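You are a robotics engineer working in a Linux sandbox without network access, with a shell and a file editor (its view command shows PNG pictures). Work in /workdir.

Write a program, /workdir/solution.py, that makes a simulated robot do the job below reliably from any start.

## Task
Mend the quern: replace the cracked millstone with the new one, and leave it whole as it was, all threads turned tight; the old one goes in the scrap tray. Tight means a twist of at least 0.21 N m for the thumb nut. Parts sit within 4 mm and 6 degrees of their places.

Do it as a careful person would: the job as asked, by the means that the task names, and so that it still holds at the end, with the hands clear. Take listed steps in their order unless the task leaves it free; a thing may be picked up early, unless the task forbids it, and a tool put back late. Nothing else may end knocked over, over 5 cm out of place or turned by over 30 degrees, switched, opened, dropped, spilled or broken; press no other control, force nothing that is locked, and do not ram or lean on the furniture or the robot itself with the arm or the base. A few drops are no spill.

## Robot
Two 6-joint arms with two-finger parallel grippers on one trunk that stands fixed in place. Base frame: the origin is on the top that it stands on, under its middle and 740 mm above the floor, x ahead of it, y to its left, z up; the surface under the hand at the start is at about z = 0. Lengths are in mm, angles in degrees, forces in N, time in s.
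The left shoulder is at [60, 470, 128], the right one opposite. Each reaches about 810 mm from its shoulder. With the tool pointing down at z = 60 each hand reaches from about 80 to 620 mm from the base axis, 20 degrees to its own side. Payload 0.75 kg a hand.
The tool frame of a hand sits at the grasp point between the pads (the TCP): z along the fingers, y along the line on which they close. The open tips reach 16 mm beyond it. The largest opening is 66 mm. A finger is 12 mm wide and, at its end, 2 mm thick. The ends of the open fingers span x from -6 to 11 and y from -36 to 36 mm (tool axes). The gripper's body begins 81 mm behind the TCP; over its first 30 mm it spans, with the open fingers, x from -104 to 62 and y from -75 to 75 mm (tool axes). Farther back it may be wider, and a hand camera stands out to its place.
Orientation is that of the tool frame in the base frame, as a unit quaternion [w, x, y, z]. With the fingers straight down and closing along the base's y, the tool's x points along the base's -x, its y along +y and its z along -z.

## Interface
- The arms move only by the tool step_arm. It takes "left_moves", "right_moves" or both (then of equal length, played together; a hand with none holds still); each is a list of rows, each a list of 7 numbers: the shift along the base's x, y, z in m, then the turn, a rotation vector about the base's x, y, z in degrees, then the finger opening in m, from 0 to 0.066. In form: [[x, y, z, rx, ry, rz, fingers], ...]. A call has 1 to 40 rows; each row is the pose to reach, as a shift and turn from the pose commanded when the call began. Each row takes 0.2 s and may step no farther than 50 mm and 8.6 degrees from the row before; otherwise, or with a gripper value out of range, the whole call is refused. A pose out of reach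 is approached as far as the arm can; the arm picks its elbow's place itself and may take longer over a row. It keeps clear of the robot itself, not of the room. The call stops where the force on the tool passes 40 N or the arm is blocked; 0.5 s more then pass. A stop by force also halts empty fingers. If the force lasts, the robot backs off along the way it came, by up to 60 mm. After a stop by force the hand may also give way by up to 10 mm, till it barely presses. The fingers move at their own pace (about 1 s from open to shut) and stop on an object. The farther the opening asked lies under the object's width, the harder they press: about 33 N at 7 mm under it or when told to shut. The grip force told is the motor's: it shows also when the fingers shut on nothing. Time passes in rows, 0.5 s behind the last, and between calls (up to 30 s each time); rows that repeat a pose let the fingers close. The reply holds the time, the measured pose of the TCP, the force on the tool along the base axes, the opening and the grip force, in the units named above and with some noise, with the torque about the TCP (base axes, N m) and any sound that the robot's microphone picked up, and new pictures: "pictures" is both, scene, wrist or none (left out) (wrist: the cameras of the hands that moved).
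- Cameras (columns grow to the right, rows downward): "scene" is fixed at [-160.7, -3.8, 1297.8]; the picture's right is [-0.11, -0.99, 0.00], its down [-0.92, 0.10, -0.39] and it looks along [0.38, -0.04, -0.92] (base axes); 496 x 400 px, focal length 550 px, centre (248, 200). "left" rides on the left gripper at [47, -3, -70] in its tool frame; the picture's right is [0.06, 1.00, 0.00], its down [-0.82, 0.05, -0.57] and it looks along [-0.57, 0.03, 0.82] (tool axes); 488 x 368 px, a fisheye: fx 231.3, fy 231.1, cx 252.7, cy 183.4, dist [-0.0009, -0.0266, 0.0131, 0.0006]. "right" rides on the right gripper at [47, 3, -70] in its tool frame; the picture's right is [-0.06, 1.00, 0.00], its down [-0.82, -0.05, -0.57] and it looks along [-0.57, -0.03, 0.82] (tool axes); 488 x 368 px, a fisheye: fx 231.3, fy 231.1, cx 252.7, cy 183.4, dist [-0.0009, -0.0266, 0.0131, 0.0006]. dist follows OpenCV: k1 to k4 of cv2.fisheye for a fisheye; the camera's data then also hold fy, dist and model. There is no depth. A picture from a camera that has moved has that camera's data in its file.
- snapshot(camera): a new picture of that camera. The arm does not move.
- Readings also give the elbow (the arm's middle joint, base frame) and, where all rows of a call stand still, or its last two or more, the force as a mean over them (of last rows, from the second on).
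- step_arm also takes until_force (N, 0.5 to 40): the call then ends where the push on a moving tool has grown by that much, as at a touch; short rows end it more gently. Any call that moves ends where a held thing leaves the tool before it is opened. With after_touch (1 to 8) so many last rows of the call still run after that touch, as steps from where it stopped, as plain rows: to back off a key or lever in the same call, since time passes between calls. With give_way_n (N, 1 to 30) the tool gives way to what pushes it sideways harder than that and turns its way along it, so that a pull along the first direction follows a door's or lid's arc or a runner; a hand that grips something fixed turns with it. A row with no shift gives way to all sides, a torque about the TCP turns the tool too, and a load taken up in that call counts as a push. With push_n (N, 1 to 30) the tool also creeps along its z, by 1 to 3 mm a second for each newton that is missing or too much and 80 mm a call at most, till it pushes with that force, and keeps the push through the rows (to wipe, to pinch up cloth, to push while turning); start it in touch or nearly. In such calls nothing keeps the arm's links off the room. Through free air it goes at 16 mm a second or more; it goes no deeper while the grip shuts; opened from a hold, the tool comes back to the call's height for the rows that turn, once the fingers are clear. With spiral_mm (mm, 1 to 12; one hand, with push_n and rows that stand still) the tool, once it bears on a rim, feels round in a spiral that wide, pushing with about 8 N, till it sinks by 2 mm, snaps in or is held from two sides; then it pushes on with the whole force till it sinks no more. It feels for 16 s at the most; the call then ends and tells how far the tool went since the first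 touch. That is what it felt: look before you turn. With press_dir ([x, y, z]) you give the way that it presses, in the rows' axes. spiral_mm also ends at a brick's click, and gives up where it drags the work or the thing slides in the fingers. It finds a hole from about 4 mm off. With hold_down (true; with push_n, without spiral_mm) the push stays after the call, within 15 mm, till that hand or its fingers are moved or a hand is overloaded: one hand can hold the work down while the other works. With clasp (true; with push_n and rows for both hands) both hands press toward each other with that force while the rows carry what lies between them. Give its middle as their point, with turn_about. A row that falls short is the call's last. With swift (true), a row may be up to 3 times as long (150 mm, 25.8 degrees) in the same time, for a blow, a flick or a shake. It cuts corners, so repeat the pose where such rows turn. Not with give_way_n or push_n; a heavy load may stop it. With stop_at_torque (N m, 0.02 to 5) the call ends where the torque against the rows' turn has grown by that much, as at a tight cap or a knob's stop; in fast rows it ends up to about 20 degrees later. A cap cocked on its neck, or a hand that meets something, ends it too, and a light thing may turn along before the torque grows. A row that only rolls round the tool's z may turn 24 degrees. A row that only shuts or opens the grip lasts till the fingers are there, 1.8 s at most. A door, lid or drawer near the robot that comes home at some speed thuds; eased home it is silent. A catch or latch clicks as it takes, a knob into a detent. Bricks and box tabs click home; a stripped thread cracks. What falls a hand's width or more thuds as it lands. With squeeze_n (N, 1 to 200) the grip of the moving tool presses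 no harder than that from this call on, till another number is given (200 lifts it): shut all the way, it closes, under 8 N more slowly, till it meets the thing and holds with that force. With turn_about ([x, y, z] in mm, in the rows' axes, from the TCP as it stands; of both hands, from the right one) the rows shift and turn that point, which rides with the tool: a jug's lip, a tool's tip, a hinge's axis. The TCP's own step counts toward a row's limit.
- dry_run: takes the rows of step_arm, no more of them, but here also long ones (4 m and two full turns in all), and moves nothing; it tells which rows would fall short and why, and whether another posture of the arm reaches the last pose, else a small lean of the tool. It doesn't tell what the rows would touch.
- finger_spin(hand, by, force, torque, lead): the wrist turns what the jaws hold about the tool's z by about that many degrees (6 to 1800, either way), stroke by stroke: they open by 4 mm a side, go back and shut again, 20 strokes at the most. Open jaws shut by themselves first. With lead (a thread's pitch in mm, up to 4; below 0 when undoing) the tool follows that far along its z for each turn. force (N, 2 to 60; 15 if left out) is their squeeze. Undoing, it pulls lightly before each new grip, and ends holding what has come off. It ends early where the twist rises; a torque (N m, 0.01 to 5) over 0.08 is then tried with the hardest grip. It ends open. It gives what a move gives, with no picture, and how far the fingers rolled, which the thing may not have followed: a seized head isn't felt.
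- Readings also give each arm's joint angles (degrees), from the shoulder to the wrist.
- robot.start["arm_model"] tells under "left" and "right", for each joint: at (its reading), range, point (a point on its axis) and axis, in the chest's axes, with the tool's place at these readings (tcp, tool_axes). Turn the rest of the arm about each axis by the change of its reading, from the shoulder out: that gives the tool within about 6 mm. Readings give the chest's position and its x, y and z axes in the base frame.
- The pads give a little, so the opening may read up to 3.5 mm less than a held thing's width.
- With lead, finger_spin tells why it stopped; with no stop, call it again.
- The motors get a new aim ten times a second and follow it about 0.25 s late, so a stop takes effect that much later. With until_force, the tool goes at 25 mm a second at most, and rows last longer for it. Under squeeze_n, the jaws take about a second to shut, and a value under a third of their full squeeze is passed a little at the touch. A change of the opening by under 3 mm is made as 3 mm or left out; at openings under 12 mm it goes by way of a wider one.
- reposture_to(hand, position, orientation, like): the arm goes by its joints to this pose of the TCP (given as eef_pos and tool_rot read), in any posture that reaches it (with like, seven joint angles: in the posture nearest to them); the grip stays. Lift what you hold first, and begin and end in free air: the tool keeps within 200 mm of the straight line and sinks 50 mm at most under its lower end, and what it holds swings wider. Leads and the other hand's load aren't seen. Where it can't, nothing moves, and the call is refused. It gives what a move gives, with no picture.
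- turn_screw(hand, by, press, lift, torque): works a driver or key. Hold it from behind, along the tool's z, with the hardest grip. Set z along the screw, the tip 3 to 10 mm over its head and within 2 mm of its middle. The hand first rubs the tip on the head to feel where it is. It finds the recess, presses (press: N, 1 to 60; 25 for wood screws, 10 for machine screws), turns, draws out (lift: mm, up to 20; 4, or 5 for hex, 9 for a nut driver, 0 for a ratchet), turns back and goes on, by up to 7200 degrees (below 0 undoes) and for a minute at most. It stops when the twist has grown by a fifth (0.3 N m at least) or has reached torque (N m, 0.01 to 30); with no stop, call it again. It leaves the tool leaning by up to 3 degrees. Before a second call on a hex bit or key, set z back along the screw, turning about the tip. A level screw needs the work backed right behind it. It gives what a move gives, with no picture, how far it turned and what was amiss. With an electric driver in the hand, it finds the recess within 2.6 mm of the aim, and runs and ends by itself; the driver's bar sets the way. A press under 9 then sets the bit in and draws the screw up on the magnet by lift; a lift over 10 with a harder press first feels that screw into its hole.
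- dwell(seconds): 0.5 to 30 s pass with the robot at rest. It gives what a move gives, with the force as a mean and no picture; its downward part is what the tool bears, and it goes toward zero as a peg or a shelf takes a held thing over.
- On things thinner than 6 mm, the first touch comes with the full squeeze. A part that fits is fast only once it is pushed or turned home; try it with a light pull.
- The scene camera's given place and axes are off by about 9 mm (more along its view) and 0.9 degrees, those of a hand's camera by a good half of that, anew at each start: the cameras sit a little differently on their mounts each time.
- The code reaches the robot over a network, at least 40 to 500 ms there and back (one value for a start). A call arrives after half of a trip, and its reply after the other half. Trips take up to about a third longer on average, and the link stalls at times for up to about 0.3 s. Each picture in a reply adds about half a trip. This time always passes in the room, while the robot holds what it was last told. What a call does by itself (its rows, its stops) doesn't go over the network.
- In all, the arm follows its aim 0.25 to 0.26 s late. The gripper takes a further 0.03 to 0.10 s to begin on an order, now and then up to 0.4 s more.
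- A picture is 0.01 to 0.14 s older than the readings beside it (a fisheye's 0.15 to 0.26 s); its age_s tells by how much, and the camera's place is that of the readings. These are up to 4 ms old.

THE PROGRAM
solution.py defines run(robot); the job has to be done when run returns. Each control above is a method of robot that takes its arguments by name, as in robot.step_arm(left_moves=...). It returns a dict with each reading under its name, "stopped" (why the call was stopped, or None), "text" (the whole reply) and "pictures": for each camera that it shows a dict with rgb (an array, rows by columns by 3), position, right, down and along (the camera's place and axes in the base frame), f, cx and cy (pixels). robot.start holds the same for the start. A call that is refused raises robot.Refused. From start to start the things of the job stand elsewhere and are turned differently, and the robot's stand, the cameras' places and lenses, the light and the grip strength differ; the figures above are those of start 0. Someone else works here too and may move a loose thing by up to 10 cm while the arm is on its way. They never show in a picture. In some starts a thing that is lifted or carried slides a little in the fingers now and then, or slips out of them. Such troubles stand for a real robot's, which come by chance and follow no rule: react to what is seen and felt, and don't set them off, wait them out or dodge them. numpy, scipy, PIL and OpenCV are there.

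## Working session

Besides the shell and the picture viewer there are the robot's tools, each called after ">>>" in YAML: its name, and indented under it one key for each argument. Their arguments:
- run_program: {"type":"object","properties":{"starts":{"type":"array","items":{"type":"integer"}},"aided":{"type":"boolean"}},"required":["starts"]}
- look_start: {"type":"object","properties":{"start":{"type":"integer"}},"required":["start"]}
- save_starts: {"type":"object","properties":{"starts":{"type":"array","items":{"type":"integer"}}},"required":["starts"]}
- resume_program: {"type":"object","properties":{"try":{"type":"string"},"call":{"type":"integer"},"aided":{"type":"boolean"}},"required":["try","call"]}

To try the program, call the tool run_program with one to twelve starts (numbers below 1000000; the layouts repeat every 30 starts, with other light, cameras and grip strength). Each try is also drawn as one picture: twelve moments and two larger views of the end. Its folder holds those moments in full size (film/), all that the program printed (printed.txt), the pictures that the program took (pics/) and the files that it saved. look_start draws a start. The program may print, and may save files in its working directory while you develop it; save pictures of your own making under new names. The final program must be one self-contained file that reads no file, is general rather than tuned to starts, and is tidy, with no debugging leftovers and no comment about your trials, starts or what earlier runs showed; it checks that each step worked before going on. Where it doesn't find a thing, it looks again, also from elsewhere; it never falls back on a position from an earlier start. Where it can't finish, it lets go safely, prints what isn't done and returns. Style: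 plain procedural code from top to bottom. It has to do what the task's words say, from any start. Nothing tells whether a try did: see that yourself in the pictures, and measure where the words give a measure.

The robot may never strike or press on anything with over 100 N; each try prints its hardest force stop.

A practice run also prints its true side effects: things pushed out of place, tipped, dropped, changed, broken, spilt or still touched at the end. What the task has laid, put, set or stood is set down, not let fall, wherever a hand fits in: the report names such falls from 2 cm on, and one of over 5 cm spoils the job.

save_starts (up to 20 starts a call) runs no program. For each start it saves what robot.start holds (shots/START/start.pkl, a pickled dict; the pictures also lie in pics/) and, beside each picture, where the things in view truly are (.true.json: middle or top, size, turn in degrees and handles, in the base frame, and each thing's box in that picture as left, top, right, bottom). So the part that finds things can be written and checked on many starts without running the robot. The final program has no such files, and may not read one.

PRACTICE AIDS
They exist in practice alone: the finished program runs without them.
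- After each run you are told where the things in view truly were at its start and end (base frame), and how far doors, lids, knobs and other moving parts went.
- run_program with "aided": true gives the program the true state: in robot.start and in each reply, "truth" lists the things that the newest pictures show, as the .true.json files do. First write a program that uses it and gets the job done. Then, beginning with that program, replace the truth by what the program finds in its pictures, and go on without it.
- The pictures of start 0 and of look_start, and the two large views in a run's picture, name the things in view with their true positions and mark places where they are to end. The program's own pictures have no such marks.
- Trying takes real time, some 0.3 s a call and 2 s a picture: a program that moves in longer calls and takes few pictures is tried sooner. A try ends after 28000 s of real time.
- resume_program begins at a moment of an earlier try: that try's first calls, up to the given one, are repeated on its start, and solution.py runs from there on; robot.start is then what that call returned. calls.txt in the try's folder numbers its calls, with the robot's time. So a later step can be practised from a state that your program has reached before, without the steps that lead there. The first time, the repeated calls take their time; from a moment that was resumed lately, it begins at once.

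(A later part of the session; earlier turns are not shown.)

```bash
cd /workdir; cat src/g_hands.py
```

```text
# ---------------------------------------------------------------- choosing a hold

def hold_of(part, turn, lean=0.0):
    """The tool's pose in the part's frame when it holds the part, with the fingertips equally low at any lean."""
    dip = 9 * np.sin(np.radians(abs(lean))) - (TIP - part.grasp.pad[2]) * (1 - np.cos(np.radians(lean)))
    return up(dip) @ pose(part.grasp.anchor) @ spin(turn) @ pose(turn=(0, -lean, 0)) @ DOWN @ pose(-part.grasp.pad)


def clearance(P, part):
    """The least distance of points from the things that stand round a part."""
    least = 99.0
    for other in S.parts:
        x, y, z = put(inv(other.at), P).T
        for kind, *size in other.solids if other is not part else ():
            if kind in ("box", "slot"):
                aside = np.hypot(x - x.clip(*size[:2]), y - y.clip(*size[2:4]))
            else:
                aside = np.hypot(x - size[0], y - size[1]) - size[2] if len(size) == 5 else np.hypot(x, y) - size[1]
            least = min(least, np.hypot(aside.clip(0), (z - size[-1]).clip(0)).min())
    return least


def over_spindle(at):
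    """How far a part at this pose has to rise to be clear of the spindle."""
    return max(0.0, S.base.at[2, 3] + SPINDLE_TOP - at[2, 3]) if apart(at, S.base.at) < 20 else 0.0


def awkwardness(arm, part, hold, places):
    """How ill a hold suits the places of a part; infinite if the arm lacks the reach or the hand the room."""
    wrist, pitch, room, finger_room = 0.0, 90.0, 99.0, 99.0
    for at in places[::-1]:
        outward = spin(heading(arm, at))[:3, 0] * part.spare
        for T in (pose(outward) @ up(max(25, over_spindle(at) + 16)) @ at @ hold, at @ hold):
            q = joints_for(arm, T, 5)
            if q is None:
                return np.inf
            wrist, pitch = max(wrist, abs(q[5])), min(pitch, q[4])
        hull = put(at @ hold, HAND_HULL)
        room = min(room, clearance(hull, part), hull[:, 2].min() - BOARD_Z)
        if apart(at, S.base.at) > 20:
            finger_room = min(finger_room, clearance(put(at @ hold, FINGER_EDGES), part))
    if min(room, finger_room) < 4:
        return np.inf
    return (10 * max(0, 20 - room) + 10 * max(0, 9 - finger_room) + 0.1 * wrist + 2 * max(0, wrist - 140)
            + 2 * max(0, 30 - pitch))


def choose_hold(arm, part, goal):
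    """The most upright hold in which the arm can take the part from where it is to the goal, or None."""
    for lean in range(0, part.grasp.lean + 1, 4):
        options = [(hold_of(part, turn, side * lean), 30 * (side < 0) + 20 * (part is S.crank and turn > 0))
                   for turn in part.grasp.turns for side in ((1, -1) if lean else (1,))]
        costs = [awkwardness(arm, part, hold, [part.at, goal]) + extra for hold, extra in options]
        if min(costs) < np.inf:
            return options[np.argmin(costs)][0]
    return None


def swung(arm, part, place):
    """The part's pose at a place if the arm only swings it there."""
    return pose(place[:3, 3], (0, 0, yaw_of(part.at) + heading(arm, place) - heading(arm, part.at)))


def best_turn(arm, place, angles):
    """The place, turned by that one of the angles which suits the held part best."""
    return min((place @ spin(angle) for angle in angles), key=lambda at: awkwardness(arm, arm.load, inv(arm.held), [at]))


# ---------------------------------------------------------------- picking and placing

def holds(arm, part):
    return -4 < arm.width - part.grasp.width < 2


def height_of(part):
    """How far a part stands above its seat on the quern."""
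    return part.at[2, 3] - S.base.at[2, 3] - part.seat


def look_at(arm, part, radius=0.0):
    """Updates a part's pose, and the quern's if the part sits on it, from the hand's camera."""
    view = photo(arm)
    if part.mounted:
        if not track_quern(view):
            return False
        part.at = pose((*S.base.at[:2, 3], part.at[2, 3]), (0, 0, yaw_of(part.at)))
        lifted, turned = [up(z) @ part.at for z in (-8, -4, 4, 8)], [part.at @ spin(a) for a in range(8, part.period, 8)]
        return any(observe(view, part, [0.7, 0.7, 3, 0.3, 0.3, 4], guesses=guesses) for guesses in (lifted, turned))
    seen = observe(view, part, [15, 15, 3, part.wobble, part.wobble, 15], radius)
    if radius and part.solids is STONE:
        seen |= tilt_stone(view, part)
        if seen and part is S.new:
            turn_stone(view, part)
    return seen


def lookouts():
    """Views of the work, one after another: from the scene camera, and from each hand at several places."""
    yield overview()
    for arm in S.arms.values():
        for x, y in LOOKOUTS:
            travel(arm, leaned(arm, aim(arm, (x, y * np.sign(arm.points[0][1]), 250))))
            yield photo(arm)
        yield overview()


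def find_again(part):
    """Looks all round for a lost part, till it is seen well, and takes the best sighting."""
    best = part.at, 0.0
    for view in lookouts():
        sighting = (None, float(track_quern(view))) if part.mounted else spot(view, part)
        best = max(best, sighting, key=lambda fit: fit[1])
        if best[1] > 0.6:
            break
    for arm in S.arms.values():
        withdraw(arm)
    if best[1] < 0.42:
        raise Stuck(f"the {part.name} was not found")
    if not part.mounted:
        part.at = best[0]


def close_in(arm, part, hold):
    """Brings the open fingers round the part by sight. Tells whether they got there."""
    for _ in range(4):
        settle(arm, part.at @ hold, 0.9, 1.3, 5)
        if not look_at(arm, part):
            return False
        error = gap(part.at @ hold, arm.at)
        if np.hypot(*error[:2]) < 1.4 and -2 - 1.5 * part.heavy < error[2] < 2 and np.linalg.norm(error[3:]) < 2.5:
            return True
        if np.linalg.norm(error) > 10:
            break
    return False


def take(arm, part):
    part.home = None if part.mounted else part.at
    arm.load, arm.held, part.mounted = part, inv(arm.at) @ part.at, False
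    return True


def pick(arm, part, place):
    """Finds the part with the hand's camera and grips it in a way that suits the goal which place() gives.

    Tells whether there is such a way."""
    if part is S.nut and part.mounted:
        return unscrew(arm)
    for _ in range(6):
        arm.fingers, expected = JAWS, part.at
        hold = choose_hold(arm, part, place())
        hold = choose_hold(arm, part, part.at) if hold is None else hold
        if hold is None:
            return False
        travel(arm, leaned(arm, up(45 if part.mounted else 85) @ part.at @ hold))
        if not look_at(arm, part, 120):
            find_again(part)
            continue
        if apart(part.at, expected) > 25:
            continue
        hold, expected = choose_hold(arm, part, place()), part.at
        if hold is None:
            return False
        if np.linalg.norm(gap(part.at @ hold, arm.at)[3:]) > 25:
            glide(arm, leaned(arm, up(45 if part.mounted else 85) @ part.at @ hold))
        glide(arm, up(25) @ part.at @ hold, 15)
        seen = look_at(arm, part, 10) and np.linalg.norm(gap(part.at, expected)) < 15
        if not seen or joints_for(arm, up(4) @ part.at @ hold) is None:
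            continue
        glide(arm, up(4) @ part.at @ hold, 8)
        if close_in(arm, part, hold):
            grip(arm, 0, part.squeeze)
            if holds(arm, part):
                return take(arm, part)
            grip(arm, JAWS)
        glide(arm, leaned(arm, up(40) @ arm.at), 15)
    raise Stuck(f"the {part.name} could not be gripped")


def check_load(arm, view=None):
    """Makes sure that the hand still holds its part and, from a view, finds how it sits in the fingers."""
    part = arm.load
    if not holds(arm, part):
        arm.load = None
        raise Slipped(part.name)
    if view is None:
        return
    pads = arm.at @ up(10)
    slid = [up(-drop) @ pads @ pose((x, 0, 0), (0, tip, 0)) @ inv(pads) @ part.at for drop in (0, 4, 8, -4)
            for x, tip in ((0, 0), (-4, 0), (4, 0), (0, -7), (0, 7), (0, -15), (0, 15), (0, -25), (0, 25))]
    slid += [part.at @ spin(turn) for turn in (-10, -5, 5, 10)]
    if observe(view, part, [2, 2, 2, part.wobble, part.wobble, 3], guesses=slid):
        arm.held = inv(arm.at) @ part.at


def lift(arm, height=20.0):
    """Raises the held part straight up, step by step, till it is clear of its support."""
    start, height = arm.at, max(height, over_spindle(arm.load.at) + 8)
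    for _ in range(16):
        risen = arm.at[2, 3] - start[2, 3]
        if risen > height:
            return check_load(arm, photo(arm))
        glide(arm, leaned(arm, up(min(risen + (10 if risen < 3 else 20), height + 6)) @ start), 6)
        check_load(arm)
    raise Stuck(f"the {arm.load.name} does not lift")


def lower(arm, goal, depth):
    """Lowers the held part to the goal, and that far past it. Tells whether it came to bear on something."""
    T, free, lag, eased = goal @ inv(arm.held), None, 0.0, lead(arm)
    for _ in range(40):
        above = arm.at[2, 3] - T[2, 3]
        if above < -depth:
            break
        stride = np.clip(0.7 * (above - 5), 3, 20)
        glide(arm, up(above - stride) @ T, max(4, stride / 3))
        check_load(arm)
        sunk = above - (arm.at[2, 3] - T[2, 3])
        lag = lag + stride - sunk if sunk < 0.4 * stride else 0.0
        if lag > 7 or free is not None and arm.force[2] > free + 6.5:
            send(arm, [arm.q] * 2, offset=eased)
            return True
        if not lag:
            free, eased = arm.force[2] if free is None else (free + arm.force[2]) / 2, lead(arm)
    return False


def release(arm):
    """Opens the fingers and takes them up off the part."""
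    arm.load = None
    grip(arm, JAWS)
    glide(arm, leaned(arm, up(45) @ arm.at), 15)


def set_down(arm, goal):
    """Stands the held part on a level place. Tells whether it did; if something is in the way, it keeps it."""
    part = arm.load
    travel(arm, leaned(arm, up(30) @ goal @ inv(arm.held)))
    check_load(arm, photo(arm))
    for _ in range(2):
        lower(arm, leaned(arm, goal @ inv(arm.held)) @ arm.held, 15)
        check_load(arm, photo(arm))
        if part.at[2, 3] < goal[2, 3] + 8:
            release(arm)
            return look_at(arm, part, 40)
    lift(arm, 30)
    return False


# ---------------------------------------------------------------- onto the spindle

def seat_of(part):
    """Where a part belongs on the quern as that stands now."""
    if part is S.crank:
        turn = wrap(yaw_of(S.new.at) - yaw_of(S.base.at), 90)
        return pose((*S.new.at[:2, 3], S.base.at[2, 3] + CRANK_SEAT), (0, 0, yaw_of(S.base.at) + turn))
    return S.base.at @ up(part.seat) @ spin(yaw_of(part.at) - yaw_of(S.base.at) if part is S.nut else 0)


def seated(part):
    """Whether a part rests on the spindle at its height and turned as it belongs."""
    turn = wrap(yaw_of(part.at) - yaw_of(seat_of(part)))
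    return part.mounted and abs(height_of(part) - part.rest) < 3.2 and abs(turn) < 4.5


def regard(arm):
    """Finds from one picture how the held part sits in the fingers and where the quern stands."""
    view = photo(arm)
    check_load(arm, view)
    seen = track_quern(view, arm.load is not S.new or apart(S.new.at, S.base.at) > 40)
    if seen and arm.load is S.crank:
        observe(view, S.new, [0.7, 0.7, 0.3, 0.3, 0.3, 0.5])
    return seen


def step_aside(arm, T):
    """The pose T, moved so that the camera sees past the held stone, as far as the shoulder bears that."""
    for distance in (70, 50, 30):
        aside = pose(T[:3, 0] * [-distance, -distance, 0]) @ T
        q = joints_for(arm, aside)
        if q is not None and lever(arm, q) < BURDEN:
            return aside
    return T


def survey_seat(arm):
    """Looks past the held part at the quern, then brings the part over the spindle."""
    part = arm.load
    for _ in range(4):
        T, expected = up(SPINDLE_TOP - part.seat + 14) @ seat_of(part) @ inv(arm.held), S.base.at
        travel(arm, aim(arm, T[:3, 3]) if part is S.nut else step_aside(arm, T) if part is S.new else T)
        if not regard(arm):
            track_quern(overview())
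        elif apart(S.base.at, expected) < 15:
            return travel(arm, up(SPINDLE_TOP - part.seat + 14) @ seat_of(part) @ inv(arm.held), 15)
    raise Stuck("the quern was not found")


def hover(arm, height, across):
    """Holds the part that high over its seat, in line with the spindle, by sight."""
    part = arm.load
    for _ in range(4):
        settle(arm, up(height) @ seat_of(part) @ inv(arm.held), across, 2.0, 6)
        regard(arm)
        error = gap(up(height) @ seat_of(part), part.at)
        log("hover", error)
        if np.hypot(*error[:2]) < 1.5 * across and np.linalg.norm(error[3:]) < 1.5:
            return


def feel(arm):
    """Lets the robot feel for the fit with a small spiral, pressing straight down."""
    send(arm, [arm.q] * 2, push_n=5, spiral_mm=3, press_dir=[0, 0, -1])
    check_load(arm)


def slip_on(arm):
    """Slips the held part down the spindle till it rests. Tells whether it got there."""
    part = arm.load
    tip, passed = SPINDLE_TOP - part.seat, (part.catch + max(part.rest, part.catch - 10)) / 2
    if part.catch < tip - 5:
        hover(arm, tip + 6, 1.0)
        lower(arm, up(part.catch + 8) @ seat_of(part), 0)
    hover(arm, part.catch + 6, 0.6)
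    for attempt in range(3):
        bears = lower(arm, up(part.catch) @ seat_of(part), 12)
        if not bears:
            lower(arm, up(part.rest) @ seat_of(part), 12)
        regard(arm)
        log("slip_on", attempt, bears, height_of(part)); tr("millstone", "quern crank", "thumb nut", "quern base")
        if height_of(part) < part.rest + 3.2:
            return True
        if height_of(part) > passed and attempt < 2:
            feel(arm)
    return False


def mount(arm):
    """Puts the held part on the spindle. Tells whether it sits there; if it does not fit, the hand keeps it."""
    part = arm.load
    survey_seat(arm)
    if not slip_on(arm):
        lift(arm, 5)
        return False
    part.mounted = True
    release(arm)
    part.at = up(part.rest) @ seat_of(part) if part is not S.new else pose(seat_of(part)[:3, 3], (0, 0, yaw_of(part.at)))
    return look_at(arm, part) and seated(part)


# ---------------------------------------------------------------- the thread

def nut_hold(arm):
    """The hold on the mounted nut with the wrist as it stands."""
    upright = pose(S.nut.at[:3, 3]) @ hold_of(S.nut, yaw_of(arm.at) + 180)
    T = leaned(arm, upright)
    return inv(S.nut.at) @ pose(put(upright, S.nut.grasp.pad) - put(T, S.nut.grasp.pad)) @ T


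def grip_nut(arm, wrist, squeeze):
    """Rolls the open hand to that wrist angle and grips the nut on the spindle."""
    arm.fingers = NUT_JAWS
    for _ in range(6):
        above = up(25) @ S.nut.at @ nut_hold(arm)
        if apart(arm.at, above) > 6:
            travel(arm, aim(arm, above[:3, 3]))
            align_command(arm)
            if not look_at(arm, S.nut):
                find_again(S.nut)
            continue
        if abs(wrist - rolled(arm)) > 5:
            over_crank = arm.at[2, 3] - TIP - S.base.at[2, 3] - NUT_SEAT
            if over_crank < 10:
                glide(arm, up(12 - over_crank) @ arm.at, 6)
            roll(arm, wrist - rolled(arm))
        if close_in(arm, S.nut, nut_hold(arm)):
            grip(arm, 0, squeeze)
            if holds(arm, S.nut):
                return
            grip(arm, NUT_JAWS)
        glide(arm, up(25) @ arm.at, 15)
        if not look_at(arm, S.nut):
            find_again(S.nut)
    raise Stuck("the thumb nut could not be gripped")


def unscrew(arm):
    """Undoes the nut stroke by stroke till a light pull takes it off the thread. The hand keeps it."""
    for _ in range(14):
        grip_nut(arm, -STROKE, S.nut.squeeze)
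        height, held = height_of(S.nut), inv(arm.at) @ S.nut.at
        roll(arm, STROKE - rolled(arm))
        log("stroke from", height); tr("thumb nut", "quern base")
        if height > S.nut.rest - 1.2 and holds(arm, S.nut):
            here, free = arm.at, lead(arm)
            glide(arm, up(9) @ here, 4)
            if holds(arm, S.nut) and arm.at[2, 3] - here[2, 3] > 1.5 and arm.force[2] > -8:
                S.nut.at = arm.at @ held
                return take(arm, S.nut)
            send(arm, [arm.q] * 2, offset=free)
        grip(arm, NUT_JAWS)
    raise Stuck("the thumb nut does not come off")


def pull_tight(arm):
    """Turns the seated nut on by small steps. Tells whether it has borne the full twist."""
    for _ in range(20):
        if not holds(arm, S.nut) or rolled(arm) < -STROKE - 6:
            break
        if arm.twist > TIGHT:
            return True
        roll(arm, -1.5)
    return False


def screw_down(arm):
    """Turns the nut down stroke by stroke, and tight."""
    align_command(arm)
    for _ in range(16):
        seated = height_of(S.nut) < 1.2
        grip_nut(arm, STROKE / 2 if seated else STROKE, 200 if height_of(S.nut) < 3.5 else S.nut.squeeze)
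        height = height_of(S.nut)
        if height > S.nut.rest - 1:
            glide(arm, up(-3) @ arm.at, 4)
        stopped = roll(arm, -STROKE - rolled(arm), 5 if height < 3.2 else 20, stop_at_torque=SEATED)["stopped"]
        tight = stopped and height < 3.2 and pull_tight(arm)
        log("stroke from", height, stopped, tight, arm.twist); tr("thumb nut", "quern base")
        grip(arm, NUT_JAWS)
        if stopped:
            glide(arm, up(22) @ arm.at, 15)
            align_command(arm)
            if look_at(arm, S.nut) and tight and height_of(S.nut) < 2:
                return
    raise Stuck("the thumb nut does not go tight")
```

```bash
cd /workdir; cat src/f_parts.py; cat src/a_head.py
```

```text
# ---------------------------------------------------------------- the parts

def make_grasp(anchor, pad, width, hang, turns=range(0, 360, 15), lean=45):
    """A way to hold a part: at its point anchor, by the tool's point pad, across its width.

    The hand may stand at these turns and lean that much, and the part then hangs so far below the TCP."""
    return SimpleNamespace(anchor=anchor, pad=np.array(pad, float), width=width, hang=hang, turns=turns, lean=lean)


def make_part(name, solids, marks, tints, period, **handling):
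    """marks: points that show its colour; tints: means and spreads of log red/green and log blue/green.

    It is carried in its grasp, and got out of an awkward place in the makeshift one.
    Going onto the spindle, it may catch and should rest so high over its seat."""
    return SimpleNamespace(name=name, solids=solids, marks=np.array(marks, float), tints=np.array(tints),
                           period=period, at=None, home=None, mounted=False, **handling)


def stacked(*layers):
    """The solids of parts that sit on one axis, each at its height."""
    return [(*solid[:-2], solid[-2] + z, solid[-1] + z) for solids, z in layers for solid in solids]


def make_parts():
    red, face = [(1.25, -0.6, 0.4, 0.7), (0.55, -0.08, 0.22, 0.15)], circle(0, 0, 34, 23, 12)[0]
    bar = np.array([(-70, 0, 14), (-63, 9, 14), (-63, -9, 14), (-55, 0, 14), (-30, 0, 7), (30, 0, 7), (48, 0, 7)])
    hub, rim = ((0, 0, 37), (3, 0, 6), 26, 48), ((0, 0, 8), (0.3, 0, 12.3), 30, 21)
    stone = dict(grasp=make_grasp(*hub), makeshift=make_grasp(*hub), squeeze=200, heavy=True, spare=28, wobble=4,
                 seat=STONE_SEAT, catch=SPINDLE_TOP - STONE_SEAT, rest=0)
    S.base = make_part("quern base", BASE, circle(0, 0, 72, 26, 12)[0], [(0.6, -0.9, 0.3, 0.5)], 90)
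    S.old = make_part("cracked millstone", STONE, face, [(0.2, -0.65, 0.2, 0.3)], 120, **stone)
    S.new = make_part("new millstone", STONE, face, [(-0.02, 0.0, 0.12, 0.15)], 120, **stone)
    S.crank = make_part("crank", CRANK, bar, red, 360, grasp=make_grasp((0, 0, 18.5), (2.5, 0, 0), 30, 26, (0, 180)),
                        makeshift=make_grasp((75.3, 0, 36), (2.5, 0, 7), 19.4, 75, (70, 90, 110, 250, 270, 290)),
                        squeeze=200, heavy=False, spare=10, wobble=2, seat=CRANK_SEAT, catch=8, rest=0)
    S.nut = make_part("thumb nut", NUT, circle(0, 0, 9.5, 12.5, 8)[0], [(0.28, -1.4, 0.2, 0.7)], 15,
                      grasp=make_grasp(*rim, lean=8), makeshift=make_grasp(*rim), squeeze=20, heavy=False, spare=0,
                      wobble=0.6, seat=NUT_SEAT, catch=SPINDLE_TOP - NUT_SEAT, rest=8.3)
    S.tray = make_part("scrap tray", TRAY, circle(0, 0, 54, 4, 12)[0], [(0.02, -0.1, 0.12, 0.15)], 90, wobble=0.3)
    whole = stacked((BASE, 0), (STONE, STONE_SEAT), (CRANK, CRANK_SEAT), (NUT, NUT_SEAT))
    S.whole = make_part("quern", whole, bar + [0, 0, CRANK_SEAT], red, 360)
    S.parts = [S.base, S.old, S.new, S.crank, S.nut, S.tray]


def screens(part):
    """The other parts, which may hide some of this one."""
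    return [(p.solids, p.at) for p in S.parts if p is not part and p is not S.tray and p.at is not None]


def track_quern(view, anywhere=True):
    """Follows the quern, which slides easily, with all that sits on it. Tells whether it was seen."""
    T, sure = refine([view], BASE, S.base.at, [4, 4, 2, 0.2, 0.2, 3], screens(S.base))
    log("quern seen %.2f" % sure, show(T))
    if sure < 0.55 and anywhere:
        guesses = around(view, S.base, S.base.at[:3, 3], 100)
        T, sure = max((T, sure), search(view, S.base, guesses, [8, 8, 2, 0.2, 0.2, 8]), key=lambda fit: fit[1])
    if sure < 0.4:
        return False
    T = pose(T[:3, 3], (0, 0, yaw_of(S.base.at) + wrap(yaw_of(T) - yaw_of(S.base.at), 90)))
    for part in S.parts:
        if part.mounted:
            part.at = T @ inv(S.base.at) @ part.at
    S.base.at = T
    return True


def observe(view, part, spread, radius=0.0, guesses=()):
    """Updates a part's pose from a view; if need be, it tries the guesses and searches that far round."""
    best = refine([view], part.solids, part.at, spread, screens(part))
    if best[1] < 0.65:
        fits = [best] + [refine([view], part.solids, T, spread, screens(part)) for T in guesses]
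        fits = [(T, share * min(1, 0.5 + 2.5 * painted(view, part, T))) for T, share in fits]
        if not part.mounted:
            guesses = [part.at, *guesses] + (around(view, part, part.at[:3, 3], radius) if radius else [])
            fits.append(search(view, part, guesses, spread, screens(part), beside_quern))
        best = max(fits, key=lambda fit: fit[1])
    log(part.name, "seen %.2f" % best[1], show(best[0]), "change", gap(best[0], part.at))
    if best[1] > 0.45:
        part.at = best[0]
    return best[1] > 0.45


def tilt_stone(view, stone):
    """Finds how a loose stone leans, as it does across the board's edge. Tells whether it was seen."""
    level = pose(put(stone.at, (0, 0, 23)), (0, 0, yaw_of(stone.at)))
    guesses = [stone.at] + [level @ spin(side) @ pose(turn=(tilt, 0, 0)) @ spin(-side) @ up(-23)
                            for tilt in (7, 14) for side in range(0, 360, 45)]
    fits = [refine([view], STONE[:2], T, [15, 15, 4, 5, 5, 0.1], screens(stone)) for T in guesses]
    T, sure = max(fits, key=lambda fit: fit[1] + 0.06 * (fit is fits[0]))
    log("stone tilt %.2f" % sure, show(T))
    if sure > 0.6:
        stone.at = T
    return sure > 0.6


def turn_stone(view, stone):
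    """Finds how a stone is turned, from its three feed holes and its square."""
    def score(T):
        P, found, normals, weight = pairs = match(view, STONE[2:], T, 3, screens(stone) + [(STONE[:2], T)])
        return np.sum(weight * np.exp(-(misfit(view.lens, inv(view.at) @ T, pairs) / 1.5) ** 2) - 0.3)

    best = max((stone.at @ spin(angle) for angle in range(0, 360, 4)), key=score)
    fits = [refine([view], STONE, best @ spin(angle), [1, 1, 1, 1, 1, 5], screens(stone), reaches=(4, 3, 2, 2))[0]
            for angle in (0, 120, 240)]
    log("stone turn", [(round(yaw_of(T)), round(score(T), 1)) for T in fits])
    stone.at = max(fits, key=score)


def overview():
    """A view from the scene camera, with the hands out of the way."""
    for arm in S.arms.values():
        withdraw(arm)
    return photo()


def bare_board(view):
    """A 4 mm grid of points at the board's height, and at which of them the scene camera sees the blue board."""
    x, y = np.meshgrid(np.arange(0.0, 600, 4), np.arange(-460.0, 460, 4), indexing="ij")
    P = np.stack([x, y, 0 * x + BOARD_Z], -1)
    pixels = project(view.lens, put(inv(view.at), P))
    colour = cv2.remap(cv2.GaussianBlur(view.rgb, (0, 0), 1), np.float32(pixels), None, cv2.INTER_LINEAR)
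    blue = np.log((colour[..., 2] + 4) / (colour[..., 0] + 4))
    ring = abs(np.linalg.norm(P - S.base.at[:3, 3], axis=2) - 125) < 10
    bare = blue > np.percentile(blue[ring], 70) - 0.2
    bare &= colour[..., 2] > 0.6 * np.median(colour[ring & bare, 2])
    bare = cv2.morphologyEx(np.uint8(bare), cv2.MORPH_CLOSE, np.ones((2, 2)))
    _, labels, stats, middles = cv2.connectedComponentsWithStats(bare)
    return P, bare * ((stats[:, cv2.CC_STAT_AREA] > 300) & (middles[:, 1] > 20))[labels]


def beside_quern(T):
    return apart(T, S.base.at) > 90 or T[2, 3] > S.base.at[2, 3] + 20


def spot(view, part):
    """The likeliest pose of a loose part within the arms' reach in a view from high up, and how sure it is."""
    def in_reach(T, slack=0):
        return 70 - slack < T[0, 3] < 520 + slack and abs(T[1, 3]) < 480 + slack

    centre, radius = ((290, 0), 450) if view.arm is None else (put(view.arm.at, (-110, 0, 0))[:2], 200)
    guesses = [T for T in around(view, part, np.array([*centre, BOARD_Z]), radius) if in_reach(T, 50)]
    T, sure = search(view, part, guesses, [30, 30, 0.1, 0.1, 0.1, 10], allowed=lambda T: in_reach(T) and beside_quern(T))
    log(part.name, "spotted %.2f" % sure, show(T))
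    return T, sure


def free_places(view, arm):
    """A free place on the board for the crank and one for the nut, within the arm's reach."""
    P, bare = bare_board(view)
    room = 4 * cv2.distanceTransform(np.pad(bare, 1), cv2.DIST_L2, 5)[1:-1, 1:-1]
    distance = np.linalg.norm(P - S.base.at[:3, 3], axis=2)
    ahead, inward = np.moveaxis((P - arm.points[0])[..., :2] * [1, -np.sign(arm.points[0][1])], 2, 0)
    reach, swing = np.hypot(ahead, inward), np.degrees(np.arctan2(inward, ahead))
    cost = (0.02 * distance + 0.5 * (175 - distance).clip(0) + (reach - 500).clip(0) + (200 - reach).clip(0)
            + (P[..., 0] - 440).clip(0) + (100 - P[..., 0]).clip(0) + 6 * (swing - INWARD + 10).clip(0))
    options = []
    for yaw in np.arange(0, 180, 15):
        along = spin(yaw)[:2, 0] / 4
        fit = np.min([np.roll(room, np.round(k * along).astype(int), (0, 1)) - margin
                      for k, margin in ((-65, 20), (-30, 15), (0, 28), (30, 15), (65, 20))], 0).clip(None, 25) - cost
        for index in np.argsort(-fit, None)[:200:20]:
            crank = pose(P.reshape(-1, 3)[index], (0, 0, yaw))
            local = put(inv(crank), P)
            beside = np.hypot((abs(local[..., 0]) - 65).clip(0), local[..., 1]) - 20
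            nut = (np.minimum(room, beside) - 20).clip(None, 25) - cost
            cramped = 5 * max(0, 12 - clearance(put(crank, [(0, -34, 5), (0, 34, 5)]), S.crank))
            options.append((min(fit.flat[index], nut.max()) + 0.1 * (fit.flat[index] + nut.max()) - cramped, crank,
                            pose(P.reshape(-1, 3)[nut.argmax()])))
    return max(options, key=lambda option: option[0])[1:]


"""Mend the quern: nut and crank off, cracked stone to the tray, new stone on, crank and nut back.

Each arm first calibrates itself on pictures of the quern. Parts are found by fitting their
outlines to the pictures. Lengths are in mm, angles in degrees, poses are 4 x 4 matrices.
"""
from contextlib import suppress
from types import SimpleNamespace

import cv2
import numpy as np

HANDS = ("left", "right")
OPEN, JAWS, NUT_JAWS = 66.0, 52.0, 44.0      # finger openings: widest, round a part, round the mounted nut
STROKE = 160.0                 # the wrist rolls this far to either side
SEATED, TIGHT = 0.15, 0.36     # N m: the twist that ends a stroke, and the one that the nut is given
TIP = 16.0                     # the fingers reach this far beyond the TCP
BOARD_Z = 11.0
SLIDE = 28                     # pixels that an outline is slid in a search
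DOWN = np.diag([-1.0, 1.0, -1.0, 1.0])

# Solids in a part's own frame, whose origin is the middle of its underside:
# ("box", x0, x1, y0, y1, z0, z1), ("rod", x, y, radius, z0, z1) and ("tube" or "lip", inner, outer, z0, z1).
# A "spot" (given like a rod) is a round hole in a face, a "slot" (given like a box) a square one.
BASE = [("box", -78, 78, -78, 78, 0, 26.1), ("tube", 59, 63.3, 26.1, 47), ("lip", 56.1, 64.9, 45, 53.7),
        ("rod", 0, 0, 45.9, 26.1, 54), ("rod", 0, 0, 5, 54, 125.5)]
STONE = [("rod", 0, 0, 45, 0, 23), ("rod", 0, 0, 13, 23, 48.8), ("box", -8, 8, -8, 8, 48.8, 56.8),
         ("spot", 17.3, 10, 3.5, 23.2, 23.2), ("spot", -17.3, 10, 3.5, 23.2, 23.2), ("spot", 0, -20, 3.5, 23.2, 23.2)]
CRANK = [("box", -14.8, 14.8, -14.8, 14.8, 0, 9.1), ("slot", -8.2, 8.2, -8.2, 8.2, 9.1, 9.1),
         ("box", -63, 84.6, -7.8, 7.8, 0, 8), ("rod", -63.3, 0, 18.5, 0, 14.3), ("rod", 75.3, 0, 9.7, 24, 44.1)]
NUT = [("rod", 0, 0, 14.9, 2.5, 12.4), ("spot", 0, 0, 5.2, 12.6, 12.6)]
TRAY = [("box", -67.5, 67.5, -67.5, 67.5, 0, 22)]
STONE_SEAT, CRANK_SEAT, NUT_SEAT, SPINDLE_TOP = 54.0, 103.2, 112.2, 127.0     # heights over the base's underside
LEDGES = (26.0, 54.0, 77.0, 111.0)           # likewise: where a fallen part may come to lie on the quern

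# A finger, as x, y (outward from its pad) and z in the tool frame: its end and the corners of its hull.
FINGER_END = [(8, 0, 16), (-2, 0, 16)]
FINGER_HULL = [(9, 0, 16), (-2.5, 0, 16), (9, 2, 16), (-16, 0, -70), (22, 0, -70), (22, 45, -55), (22, 34, -36)]

# Points on the open hand that have to stay clear of things: on its fingers, and on its body and camera.
FINGER_EDGES = np.vstack([(np.linspace(end, root, 14) + [0, JAWS / 2, 0]) * [1, side, 1] for side in (-1, 1)
                          for end, root in [((-6, 3, 16), (-14, 34, -36)), ((11, 3, 16), (22, 34, -36)),
                                            ((-6, 0, 16), (-16, 0, -70)), ((11, 0, 16), (22, 0, -70))]])
HAND_HULL = ([(x, y, -81) for x in np.linspace(-104, 62, 12) for y in np.linspace(-75, 75, 11)]
             + [(x, y, -55) for x in (35, 70) for y in (-20, 20)]
             + [(x, side * (y + JAWS / 2), z) for x, y, z in FINGER_HULL[3:] for side in (-1, 1)])

INWARD = 77.0                  # the first joint turns this far before the arm meets the trunk
SLACK = np.array([0.25, 1.6, 0.3, 0.1, 0.1, 0.4])    # friction band of each joint
LEAD = 4.2                     # a command that leads the shoulder by more lifts no harder
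BURDEN = 415.0                 # the longest lever at which the shoulder lifts a stone with ease
SAG = np.array([0.0, 0.1, -0.45, 0.0, 0.0, 0.0])     # bend of each joint at 300 mm of lever

# Calibration views: lean, roll, swing round the quern and distance.
VIEWPOINTS = [(0, 0, 0, 170), (0, 80, 0, 0), (0, 160, 0, 0), (32, 150, 0, 0), (30, 50, 35, 0), (38, 0, 0, 170),
              (30, -50, -35, 0), (0, -150, 0, 0), (0, -70, 0, 0), (10, 0, 0, 0)]
LOOKOUTS = [(250, 330), (170, 250), (330, 170), (220, 110)]     # where a hand looks for a lost part: x and y to its side

S = SimpleNamespace()                                # what is known in this run


class Stuck(Exception):
    """A step that could not be done."""


class Slipped(Exception):
    """The held part has left the fingers."""
```

```bash
cd /workdir; cat src/d_vision.py; cat src/c_motion.py
```

```text
# ---------------------------------------------------------------- cameras and outlines

def camera_pose(picture):
    return pose(picture["position"], rotvec(np.array([picture["right"], picture["down"], picture["along"]]).T))


def project(lens, P):
    """Pixels of points given in the camera's frame."""
    r = np.hypot(P[..., 0], P[..., 1]) + 1e-9
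    if lens.get("model") == "fisheye":
        angle = np.arctan2(r, P[..., 2])
        scale = angle * np.polyval([*lens["dist"][::-1], 1.0], angle ** 2) / r
    else:
        scale = 1 / np.maximum(P[..., 2], 1.0)
    return P[..., :2] * scale[..., None] * [lens["f"], lens.get("fy", lens["f"])] + [lens["cx"], lens["cy"]]


def ray(lens, pixel):
    v = (np.asarray(pixel, float) - [lens["cx"], lens["cy"]]) / [lens["f"], lens.get("fy", lens["f"])]
    r = np.hypot(v[..., 0], v[..., 1]) + 1e-9
    angle = np.arctan(r)
    if lens.get("model") == "fisheye":
        for _ in range(8):
            angle = r / np.polyval([*lens["dist"][::-1], 1.0], angle ** 2)
    return np.concatenate([v * (np.sin(angle) / r)[..., None], np.cos(angle)[..., None]], -1)


def make_view(picture, arm=None):
    """A picture with its camera's pose, a colour-stressed copy and the mask of its usable pixels."""
    rgb = np.asarray(picture["rgb"], np.float32)
    grey = rgb.mean(2, keepdims=True)
    view = SimpleNamespace(lens=picture, rgb=rgb, vivid=cv2.GaussianBlur(2 * rgb - grey, (0, 0), 0.7), arm=arm,
                           clear=np.zeros(rgb.shape[:2], np.uint8))
    view.clear[3:-3, 3:-3] = 1
    if arm is None:
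        view.at = S.scene_fix @ camera_pose(picture)
        return view
    view.q, view.at = arm.q, arm.at @ arm.mount
    rows, columns = np.indices(view.clear.shape)
    view.clear[np.hypot(columns - picture["cx"], rows - picture["cy"]) > 238] = 0
    for side in (-1, 1):
        P = (np.array(FINGER_HULL, float) + [0, arm.width / 2, 0]) * [1, side, 1] - arm.mount[:3, 3]
        ring = P[cv2.convexHull(np.float32(P[:, 1:] / P[:, :1]), returnPoints=False).ravel()] @ arm.mount[:3, :3]
        border = np.int32(project(picture, np.linspace(ring, np.roll(ring, -1, 0), 12, axis=1).reshape(-1, 3)))
        cv2.fillPoly(view.clear, [border], 0)
        cv2.polylines(view.clear, [border], True, 0, 7)
    return view


def usable(view, pixels):
    p = np.round(pixels).astype(int)
    return view.clear[p[..., 1].clip(0, view.clear.shape[0] - 1), p[..., 0].clip(0, view.clear.shape[1] - 1)] > 0


def circle(x, y, radius, z, count):
    a = np.arange(count) * 2 * np.pi / count
    return np.c_[x + radius * np.cos(a), y + radius * np.sin(a), np.full(count, z)], np.c_[-np.sin(a), np.cos(a), 0 * a]


def segment(a, b, count):
    a, b = np.array(a, float), np.array(b, float)
    return a + (b - a) * (np.arange(count)[:, None] + 0.5) / count, np.tile((b - a) / np.linalg.norm(b - a), (count, 1))


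def edges(solid, eye):
    """Points and directions along the edges and silhouettes of a solid."""
    kind, z0, z1 = solid[0], solid[-2], solid[-1]
    if kind in ("box", "slot"):
        x0, x1, y0, y1 = solid[1:5]
        corners, found = [(x0, y0), (x1, y0), (x1, y1), (x0, y1)], []
        for a, b in zip(corners, corners[1:] + corners[:1]):
            count = 3 + 5 * round(np.hypot(a[0] - b[0], a[1] - b[1]) / 20)
            found.append(segment((*a, z1), (*b, z1), count))
            if kind == "box":
                found += [segment((*a, z0), (*b, z0), count), segment((*a, z0), (*a, z1), 3)]
        return found
    if kind == "lip":
        P, along = circle(0, 0, (solid[1] + solid[2]) / 2, (z0 + z1) / 2, 60)
        out = np.cross(along, P - eye)
        out *= (solid[2] - solid[1]) / 2 / np.linalg.norm(out, axis=1, keepdims=True)
        return [(P + out, along), (P - out, along)]
    if kind == "spot":
        return [circle(*solid[1:5], 12)]
    x, y, radius = solid[1:4] if kind == "rod" else (0, 0, solid[2])
    found = [circle(x, y, radius, z, 60 if radius > 25 else 28) for z in ((z0, z1) if kind == "rod" else (z0,))]
    for side in (-1, 1):
        a = np.arctan2(eye[1] - y, eye[0] - x) + side * np.arccos(min(1, radius / np.hypot(eye[0] - x, eye[1] - y)))
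        rim = x + radius * np.cos(a), y + radius * np.sin(a)
        found.append(segment((*rim, z0), (*rim, z1), 6))
    return found


def between(start, d, low, high):
    d = np.where(abs(d) < 1e-9, 1e-9, d)
    return np.minimum((low - start) / d, (high - start) / d), np.maximum((low - start) / d, (high - start) / d)


def within(start, d, radius):
    a, b = (d[:, :2] ** 2).sum(1) + 1e-12, d[:, :2] @ start[:2]
    square = b * b - a * (start[:2] @ start[:2] - radius ** 2)
    root = np.sqrt(np.maximum(square, 0))
    return np.where(square > 0, (-b - root) / a, 9), np.where(square > 0, (-b + root) / a, 9)


def hidden(solids, eye, P):
    """Which points lie behind one of the solids, seen from the eye."""
    d, hit = P - eye, np.zeros(len(P), bool)
    for solid in solids:
        kind = solid[0]
        skin = 1.5 if kind == "lip" else 0.3
        spans = [between(eye[2], d[:, 2], solid[-2] + skin, solid[-1] - skin)]
        if kind == "box":
            spans += [between(eye[k], d[:, k], solid[1 + 2 * k] + skin, solid[2 + 2 * k] - skin) for k in (0, 1)]
        elif kind == "rod":
            spans.append(within(eye - [solid[1], solid[2], 0], d, solid[3] - skin))
        elif kind in ("spot", "slot"):
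            continue
        else:
            spans.append(within(eye, d, solid[2] - skin))
        enter, leave = np.max(spans, 0)[0].clip(0), np.min(spans, 0)[1].clip(None, 1)
        through = enter < leave
        if kind in ("tube", "lip"):
            hole = within(eye, d, solid[1] + skin)
            through &= (enter < hole[0]) | (leave > hole[1])
        hit |= through
    return hit


def outline(view, solids, T, others=()):
    """Visible edge points of a part at the pose T: in the part's frame, as pixels, and their normals."""
    to_camera = inv(view.at) @ T
    eye = inv(to_camera)[:3, 3]
    found = [edge for solid in solids for edge in edges(solid, eye)]
    P, along = np.vstack([e[0] for e in found]), np.vstack([e[1] for e in found])
    seen = ~hidden(solids, eye, P)
    for other, place in others:
        seen &= ~hidden(other, put(inv(place) @ T, eye), put(inv(place) @ T, P))
    return (P[seen], *pixels_and_normals(view.lens, to_camera, P[seen], along[seen]))


def pixels_and_normals(lens, to_camera, P, along):
    pixels = project(lens, put(to_camera, P))
    tangent = project(lens, put(to_camera, P + 0.1 * along)) - pixels
    return pixels, tangent[:, ::-1] * [-1, 1] / (np.linalg.norm(tangent, axis=1, keepdims=True) + 1e-12)


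def nearest_edges(image, pixels, normals, reach):
    """For each pixel the picture's edge along its normal, and how much that edge counts (0 to 1)."""
    s = np.arange(-reach - 1.5, reach + 1.51, 0.5)
    line = pixels[:, None] + normals[:, None] * s[None, :, None]
    aside = (normals[:, ::-1] * [-1, 1])[:, None]
    colour = sum(cv2.remap(image, np.float32(line + k * aside), None, cv2.INTER_LINEAR, borderMode=cv2.BORDER_REPLICATE)
                 for k in (-1.2, 0, 1.2)) / 3
    slope = np.linalg.norm(colour[:, 4:] - colour[:, :-4], axis=2) / np.sqrt(colour[:, 2:-2].mean(2).clip(0) + 15)
    before, here, after, s = slope[:, :-2], slope[:, 1:-1], slope[:, 2:], s[3:-3]
    score = ((here >= before) & (here > after)) * np.minimum(here, 3 + 0.2 * here) * np.exp(-0.85 * (s / reach) ** 2)
    pick = np.arange(len(pixels)), score.argmax(1)
    bow = np.minimum(before[pick] - 2 * here[pick] + after[pick], -1e-6)
    offset = s[pick[1]] + np.clip(0.25 * (before[pick] - after[pick]) / bow, -0.5, 0.5)
    return pixels + normals * offset[:, None], (score[pick] > 0) * np.clip((here[pick] - 0.5) / 1.5, 0, 1)


def match(view, solids, T, reach, others=()):
    """Pairs a part's visible edge points with edges in the picture."""
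    P, pixels, normals = outline(view, solids, T, others)
    keep = usable(view, pixels)
    if not keep.any():
        return P[keep], pixels[keep], normals[keep], np.zeros(0)
    found, weight = nearest_edges(view.vivid, pixels[keep], normals[keep], reach)
    return P[keep], found, normals[keep], weight


def misfit(lens, to_camera, pairs):
    P, found, normals, _ = pairs
    return ((project(lens, put(to_camera, P)) - found) * normals).sum(1)


def refine(views, solids, T, spread, others=(), prior=None, reaches=(8, 6, 4, 3, 3, 2, 2)):
    """Fits a part's pose to the views. spread: how far each of its six values may be from the prior's.

    Returns the pose and the share of its visible outline that the pictures confirm."""
    prior, stiffness = T if prior is None else prior, 4 / np.array(spread, float) ** 2
    for reach in reaches:
        pairs = [match(view, solids, T, reach, others) for view in views]
        weight = np.concatenate([p[3] for p in pairs])
        if len(weight) < 8:
            return T, 0.0
        for _ in range(3):
            errors = [np.concatenate([misfit(view.lens, inv(view.at) @ T @ step(v), p) for view, p in zip(views, pairs)])
                      for v in np.vstack([np.zeros(6), 1e-3 * np.eye(6)])]
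            error, J = errors[0], (np.array(errors[1:]) - errors[0]).T / 1e-3
            w = weight / (1 + (4 * error / reach) ** 2)
            drift = gap(inv(prior) @ T, np.eye(4))
            T = T @ step(-np.linalg.solve(J.T @ (J * w[:, None]) + np.diag(stiffness),
                                          J.T @ (w * error) + stiffness * drift))
    return T, np.sum((abs(error) < 0.9) * np.minimum(1, 3 * weight)) / max(len(weight), 25)


def likeness(view, part):
    """How well each pixel has the part's colour (0 to 1)."""
    logs = np.log(cv2.GaussianBlur(view.rgb, (0, 0), 1) + 6)
    ratios = logs[..., ::2] - logs[..., 1:2]
    return np.max([np.exp(-0.5 * (((ratios - tint[:2]) / tint[2:]) ** 2).sum(2)) for tint in part.tints], 0)


def painted(view, part, T):
    """How well the part's marks have its colour, if it is at T."""
    pixels = project(view.lens, put(inv(view.at) @ T, part.marks))
    column, row = np.round(pixels[usable(view, pixels)]).astype(int).T
    return np.percentile(likeness(view, part)[row, column], 65) if len(row) else 0.0


def evidence(view, part):
    """Padded maps: how strong the picture's edges are in eight directions, and the part's colour."""
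    image = cv2.GaussianBlur(view.vivid, (0, 0), 1)
    scale = 4 * np.sqrt(image.mean(2).clip(0) + 15)
    gx, gy, maps = cv2.Sobel(image, cv2.CV_32F, 1, 0), cv2.Sobel(image, cv2.CV_32F, 0, 1), []
    for a in np.arange(8) * np.pi / 8:
        across, along = gx * np.cos(a) + gy * np.sin(a), gy * np.cos(a) - gx * np.sin(a)
        maps.append(np.clip((np.linalg.norm(across, axis=2) - np.linalg.norm(along, axis=2)) / scale, 0, 1.5))
    maps = [np.where(view.clear > 0, m, 0.15).astype(np.float32) for m in maps + [likeness(view, part)]]
    return [np.pad(cv2.GaussianBlur(m, (0, 0), 1.5), 2 * SLIDE + 1, constant_values=0.15) for m in maps]


def slide(view, maps, part, T):
    """Slides the part's outline over the picture. Returns the best score and the pose there."""
    def mean(layers, pixels):
        corners = np.round(pixels).astype(int).clip(-SLIDE, np.array(view.clear.shape[::-1]) + SLIDE) + SLIDE + 1
        return sum(maps[k][v:v + 2 * SLIDE + 1:2, u:u + 2 * SLIDE + 1:2] for k, (u, v) in zip(layers, corners)) / len(pixels)

    P, pixels, normals = outline(view, part.solids, T)
    marks = project(view.lens, put(inv(view.at) @ T, part.marks))
    directions = np.round(np.arctan2(normals[:, 1], normals[:, 0]) / np.pi * 8).astype(int) % 8
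    score = mean(directions, pixels) * (0.3 + mean([8] * len(marks), marks))
    row, column = np.unravel_index(score.argmax(), score.shape)
    middle, eye = put(T, P.mean(0)), view.at[:3, 3]
    sight = view.at[:3, :3] @ ray(view.lens, project(view.lens, put(inv(view.at), middle)) + 2 * np.array([column, row]) - SLIDE)
    if sight[2] > -0.15:
        return 0.0, T
    return score.max(), pose(eye + sight * (middle[2] - eye[2]) / sight[2] - middle) @ T


def search(view, part, guesses, spread, others=(), allowed=lambda T: True):
    """The best fit of a part near any of the guesses: its pose and how sure it is (0 to 1)."""
    maps, hits = evidence(view, part), [(0, T) for T in guesses]
    for keep in (16, 5):
        hits = sorted((slide(view, maps, part, T) for _, T in hits), key=lambda hit: -hit[0] * allowed(hit[1]))[:keep]
    fits = [refine([view], part.solids, T, spread, others) for _, T in hits]
    return max(((T, share * min(1, 2.5 * painted(view, part, T)) * allowed(T)) for T, share in fits), key=lambda fit: fit[1])


def around(view, part, centre, radius):
    """Upright guesses that cover a square round a point, at all turns of the part."""
    spacing = 1.6 * SLIDE * np.linalg.norm(view.at[:3, 3] - centre) / view.lens["f"]
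    offsets = spacing * np.arange(-int(radius / spacing + 0.5), int(radius / spacing + 0.5) + 1)
    return [pose(centre + np.array([x, y, 0]), (0, 0, yaw)) for x in offsets for y in offsets
            for yaw in np.arange(0, part.period, 15)]


# ---------------------------------------------------------------- motion

def call(control, **arguments):
    reply = getattr(S.robot, control)(**arguments)
    for arm in S.arms.values():
        read_arm(arm, reply)
        if arm.load is not None:
            arm.load.at = arm.at @ arm.held
    return reply


def lead(arm):
    """How far the command leads the joints, friction aside."""
    return arm.command - arm.q - arm.slack


def send(arm, goals, offset=None, **options):
    """Plays joint goals, one a row, and takes up each joint's friction ahead of its move.

    The command leads the goals by offset; if none is given, by as much as it leads the joints now."""
    last, origin, rows = arm.q, forward(arm, arm.command)[0], []
    offset = lead(arm) if offset is None else offset
    offset[1] = max(offset[1], -LEAD)
    for q in goals:
        arm.slack = np.clip(arm.slack + 8 * (q - last), 0, SLACK)
        before, arm.command, last = arm.command, q + offset + arm.slack, q
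        stride = np.linalg.norm(gap(forward(arm, arm.command)[0], forward(arm, before)[0]).reshape(2, 3), axis=1)
        limit = [47, 23 if np.allclose(before[:5], arm.command[:5]) else 8]
        for command in np.linspace(before, arm.command, int(max(stride / limit)) + 2)[1:]:
            change = gap(forward(arm, command)[0], origin)
            rows.append([*map(float, change / [1000, 1000, 1000, 1, 1, 1]), arm.fingers / 1000])
    reply = call("step_arm", **{arm.name + "_moves": rows}, pictures="none", **options)
    if "out of reach" in reply["text"] or "push_n" in options:
        arm.command = arm.q + offset + arm.slack
    arm.slack = np.clip(arm.slack + last - arm.q, 0, SLACK)
    if reply["stopped"]:
        arm.command, arm.slack = arm.q - [0, 0.4, 0.2, 0, 0, 0], SLACK * [0.5, 1, 1, 0.5, 0.5, 0.5]
    return reply


def path(arm, start, end, pace):
    """Joint goals that take the tool along a straight line, easing in at the end.

    An outstretched arm goes slowly, the more so with a heavy load."""
    a, b = true_pose(arm, start)[:3, 3], true_pose(arm, end)[:3, 3]
    count, goals = int(np.linalg.norm(b - a) / pace) + 1, [start]
    for f in np.r_[np.arange(1, count), count - 0.3, count] / count:
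        q = start + f * (end - start)
        straight = inverse(arm, pose(a + f * (b - a) - true_pose(arm, q)[:3, 3]) @ forward(arm, q)[0], q)
        q = q if straight is None or abs(straight - q).max() > 25 else straight
        change = forward(arm, q)[1] * (q - goals[-1])
        rate = max(0.25, (q[2] - 25) / 50) * (1 if arm.load is not None and arm.load.heavy else 4)
        pieces = max(np.linalg.norm(change[:3].sum(1)) / 32, np.linalg.norm(change[3:].sum(1)) / 6,
                     *abs(q - goals[-1]) / np.minimum(6, [6, rate, 2 * rate, 6, 6, 6]))
        goals += list(np.linspace(goals[-1], q, int(pieces) + 2)[1:])
    return goals[1:]


def glide(arm, T, pace=25.0):
    """Moves the tool straight to T, leaning only if it must, and aiming anew after each stretch. Returns the last reply."""
    end = joints_for(arm, T, 1)
    end = joints_for(arm, leaned(arm, T), 1) if end is None else end
    if end is None:
        raise Stuck(f"the {arm.name} arm does not reach {np.round(T[:3, 3])}")
    for _ in range(12):
        goals = path(arm, arm.q, end, pace)
        reply = send(arm, goals if len(goals) <= 24 else goals[:18])
        if arm.load is not None:
            check_load(arm)
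        if reply["stopped"] or len(goals) <= 24:
            break
    return reply


def settle(arm, T, across=0.6, along=1.0, tries=8):
    """Creeps to T, sparing the sticky shoulder and elbow where it can. Tells whether it got there."""
    weight, free = 1 / np.array([across, across, along, 0.7, 0.7, 0.7]), lead(arm)
    for left in range(tries, -1, -1):
        error = gap(T, arm.at) * weight
        if max(np.hypot(*error[:2]), abs(error[2]), np.hypot(*error[3:5]), abs(error[5])) < 1:
            return True
        if arm.force[2] > 9:
            send(arm, [arm.q] * 2, offset=free)
            break
        if left:
            J, options = forward(arm, arm.q)[1] * weight[:, None], []
            for moving in ([1, 1, 1, 1, 1, 1], [1, 0, 1, 1, 1, 1], [1, 1, 0, 1, 1, 1], [1, 0, 0, 1, 1, 1]):
                change = np.linalg.lstsq(J * moving, error, rcond=None)[0]
                options.append((np.sum((error - J @ change) ** 2) + 0.3 * (moving[1] + moving[2]), change))
            change = 0.85 * min(options, key=lambda option: option[0])[1]
            change *= min(1, 8 / abs(change).max())
            count = 2 + int(np.linalg.norm(gap(T, arm.at)) / 5)
            send(arm, [arm.q + change * k / count for k in range(1, count + 1)])
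    return False


def roll(arm, angle, pace=20.0, **options):
    """Turns the wrist alone; a positive angle is counter-clockwise from above."""
    turn = angle * np.sign(forward(arm, arm.q)[1][5, 5]) * np.eye(6)[5]
    calls = int(abs(angle) / 170) + 1
    for _ in range(calls):
        count = int(abs(angle) / calls / pace) + 1
        reply = send(arm, [arm.q + turn * k / count / calls for k in range(1, count + 1)], **options)
        if reply["stopped"]:
            break
    return reply


def rolled(arm):
    """How far the wrist stands from its middle, counter-clockwise from above."""
    return arm.q[5] * np.sign(forward(arm, arm.q)[1][5, 5])


def grip(arm, opening, squeeze=200):
    """Opens or shuts the fingers where the hand stands. Returns their width."""
    arm.fingers = opening
    send(arm, [arm.q] * 2, squeeze_n=squeeze)
    return arm.width


def photo(arm=None):
    """A new view from a hand's camera, or from the scene camera."""
    call("dwell", seconds=0.5)
    camera = arm.name if arm else "scene"
    return make_view(S.robot.snapshot(camera=camera)["pictures"][camera], arm)


def leaned(arm, T):
    """The pose T, leaning away from the shoulder or toward the trunk as far as the arm needs to reach it."""
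    outward, aside = spin(heading(arm, T))[:3, :2].T * [[-np.sign(arm.points[0][1])], [-1]]
    for lean in range(0, 40, 3):
        for axis in (aside, outward, (aside + outward) / np.sqrt(2)):
            if joints_for(arm, up(5) @ moved(T, np.r_[0, 0, 0, lean * axis])) is not None:
                return moved(T, np.r_[0, 0, 0, lean * axis])
    return T


def draw_in(arm):
    """Swings a stone in by the wrist, at its height, where it is too far out for the shoulder to lift."""
    goals = [arm.q]
    while lever(arm, goals[-1]) > BURDEN and len(goals) < 25:
        rise = forward(arm, goals[-1])[1][2]
        goals.append(goals[-1] + [0, 0, -2 * rise[4] / rise[2], 0, 2, 0])
    if len(goals) > 1:
        send(arm, goals[1:])
        check_load(arm)


def travel(arm, T, pace=28.0):
    """Takes the tool, and what it holds, to T over whatever stands between; after a stop it rises again."""
    for _ in range(6):
        line = np.linspace(arm.at[:2, 3], T[:2, 3], 30)
        if np.linalg.norm(line[0] - line[-1]) > 12:
            near = np.linalg.norm(line - S.base.at[:2, 3], axis=1).min() < (250 if arm.load is S.crank else 170)
            top = BOARD_Z + (65 if not near else CRANK_SEAT + 49 if S.crank.mounted else SPINDLE_TOP)
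            height = top + 14 + (TIP if arm.load is None else arm.load.grasp.hang + 8 * arm.load.heavy)
            if arm.at[2, 3] < height - 6:
                glide(arm, leaned(arm, up(height + 2 - arm.at[2, 3]) @ arm.at), pace)
                continue
            if arm.load is not None and arm.load.heavy and stretch(arm, T) < stretch(arm, arm.at) - 30:
                draw_in(arm)
            if T[2, 3] < height - 3 and glide(arm, leaned(arm, up(height - T[2, 3]) @ T), pace)["stopped"]:
                continue
        if not glide(arm, T, pace if T[2, 3] > arm.at[2, 3] - 20 else 15)["stopped"]:
            return
    raise Stuck(f"the {arm.name} arm's way is blocked")


def rest_pose(arm):
    """A pose beside the board; the farther to that side the scene camera stands, the farther out."""
    side = np.sign(arm.points[0][1])
    out = np.clip(480 + (side * S.eye[1] - 400) * 480 / S.eye[2], 440, 620)
    return aim(arm, (290 - 0.3 * (out - 440), side * out, 250))


def withdraw(arm):
    """Takes a hand up and out to its side, clear of the work and of the scene camera's view."""
    if apart(arm.at, rest_pose(arm)) > 40:
        if arm.at[2, 3] < 200:
            glide(arm, leaned(arm, up(205 - arm.at[2, 3]) @ arm.at))
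        glide(arm, rest_pose(arm), 32)


def align_command(arm):
    """Sets the arm's commanded pose anew, so that the program knows it exactly."""
    T = forward(arm, arm.command)[0]
    turn = np.radians(rotvec(T[:3, :3]))
    half = np.linalg.norm(turn) / 2
    with suppress(S.robot.Refused):
        call("reposture_to", hand=arm.name, position=T[:3, 3].tolist(),
             orientation=[float(np.cos(half)), *(np.sin(half) / 2 / half * turn).tolist()])
```

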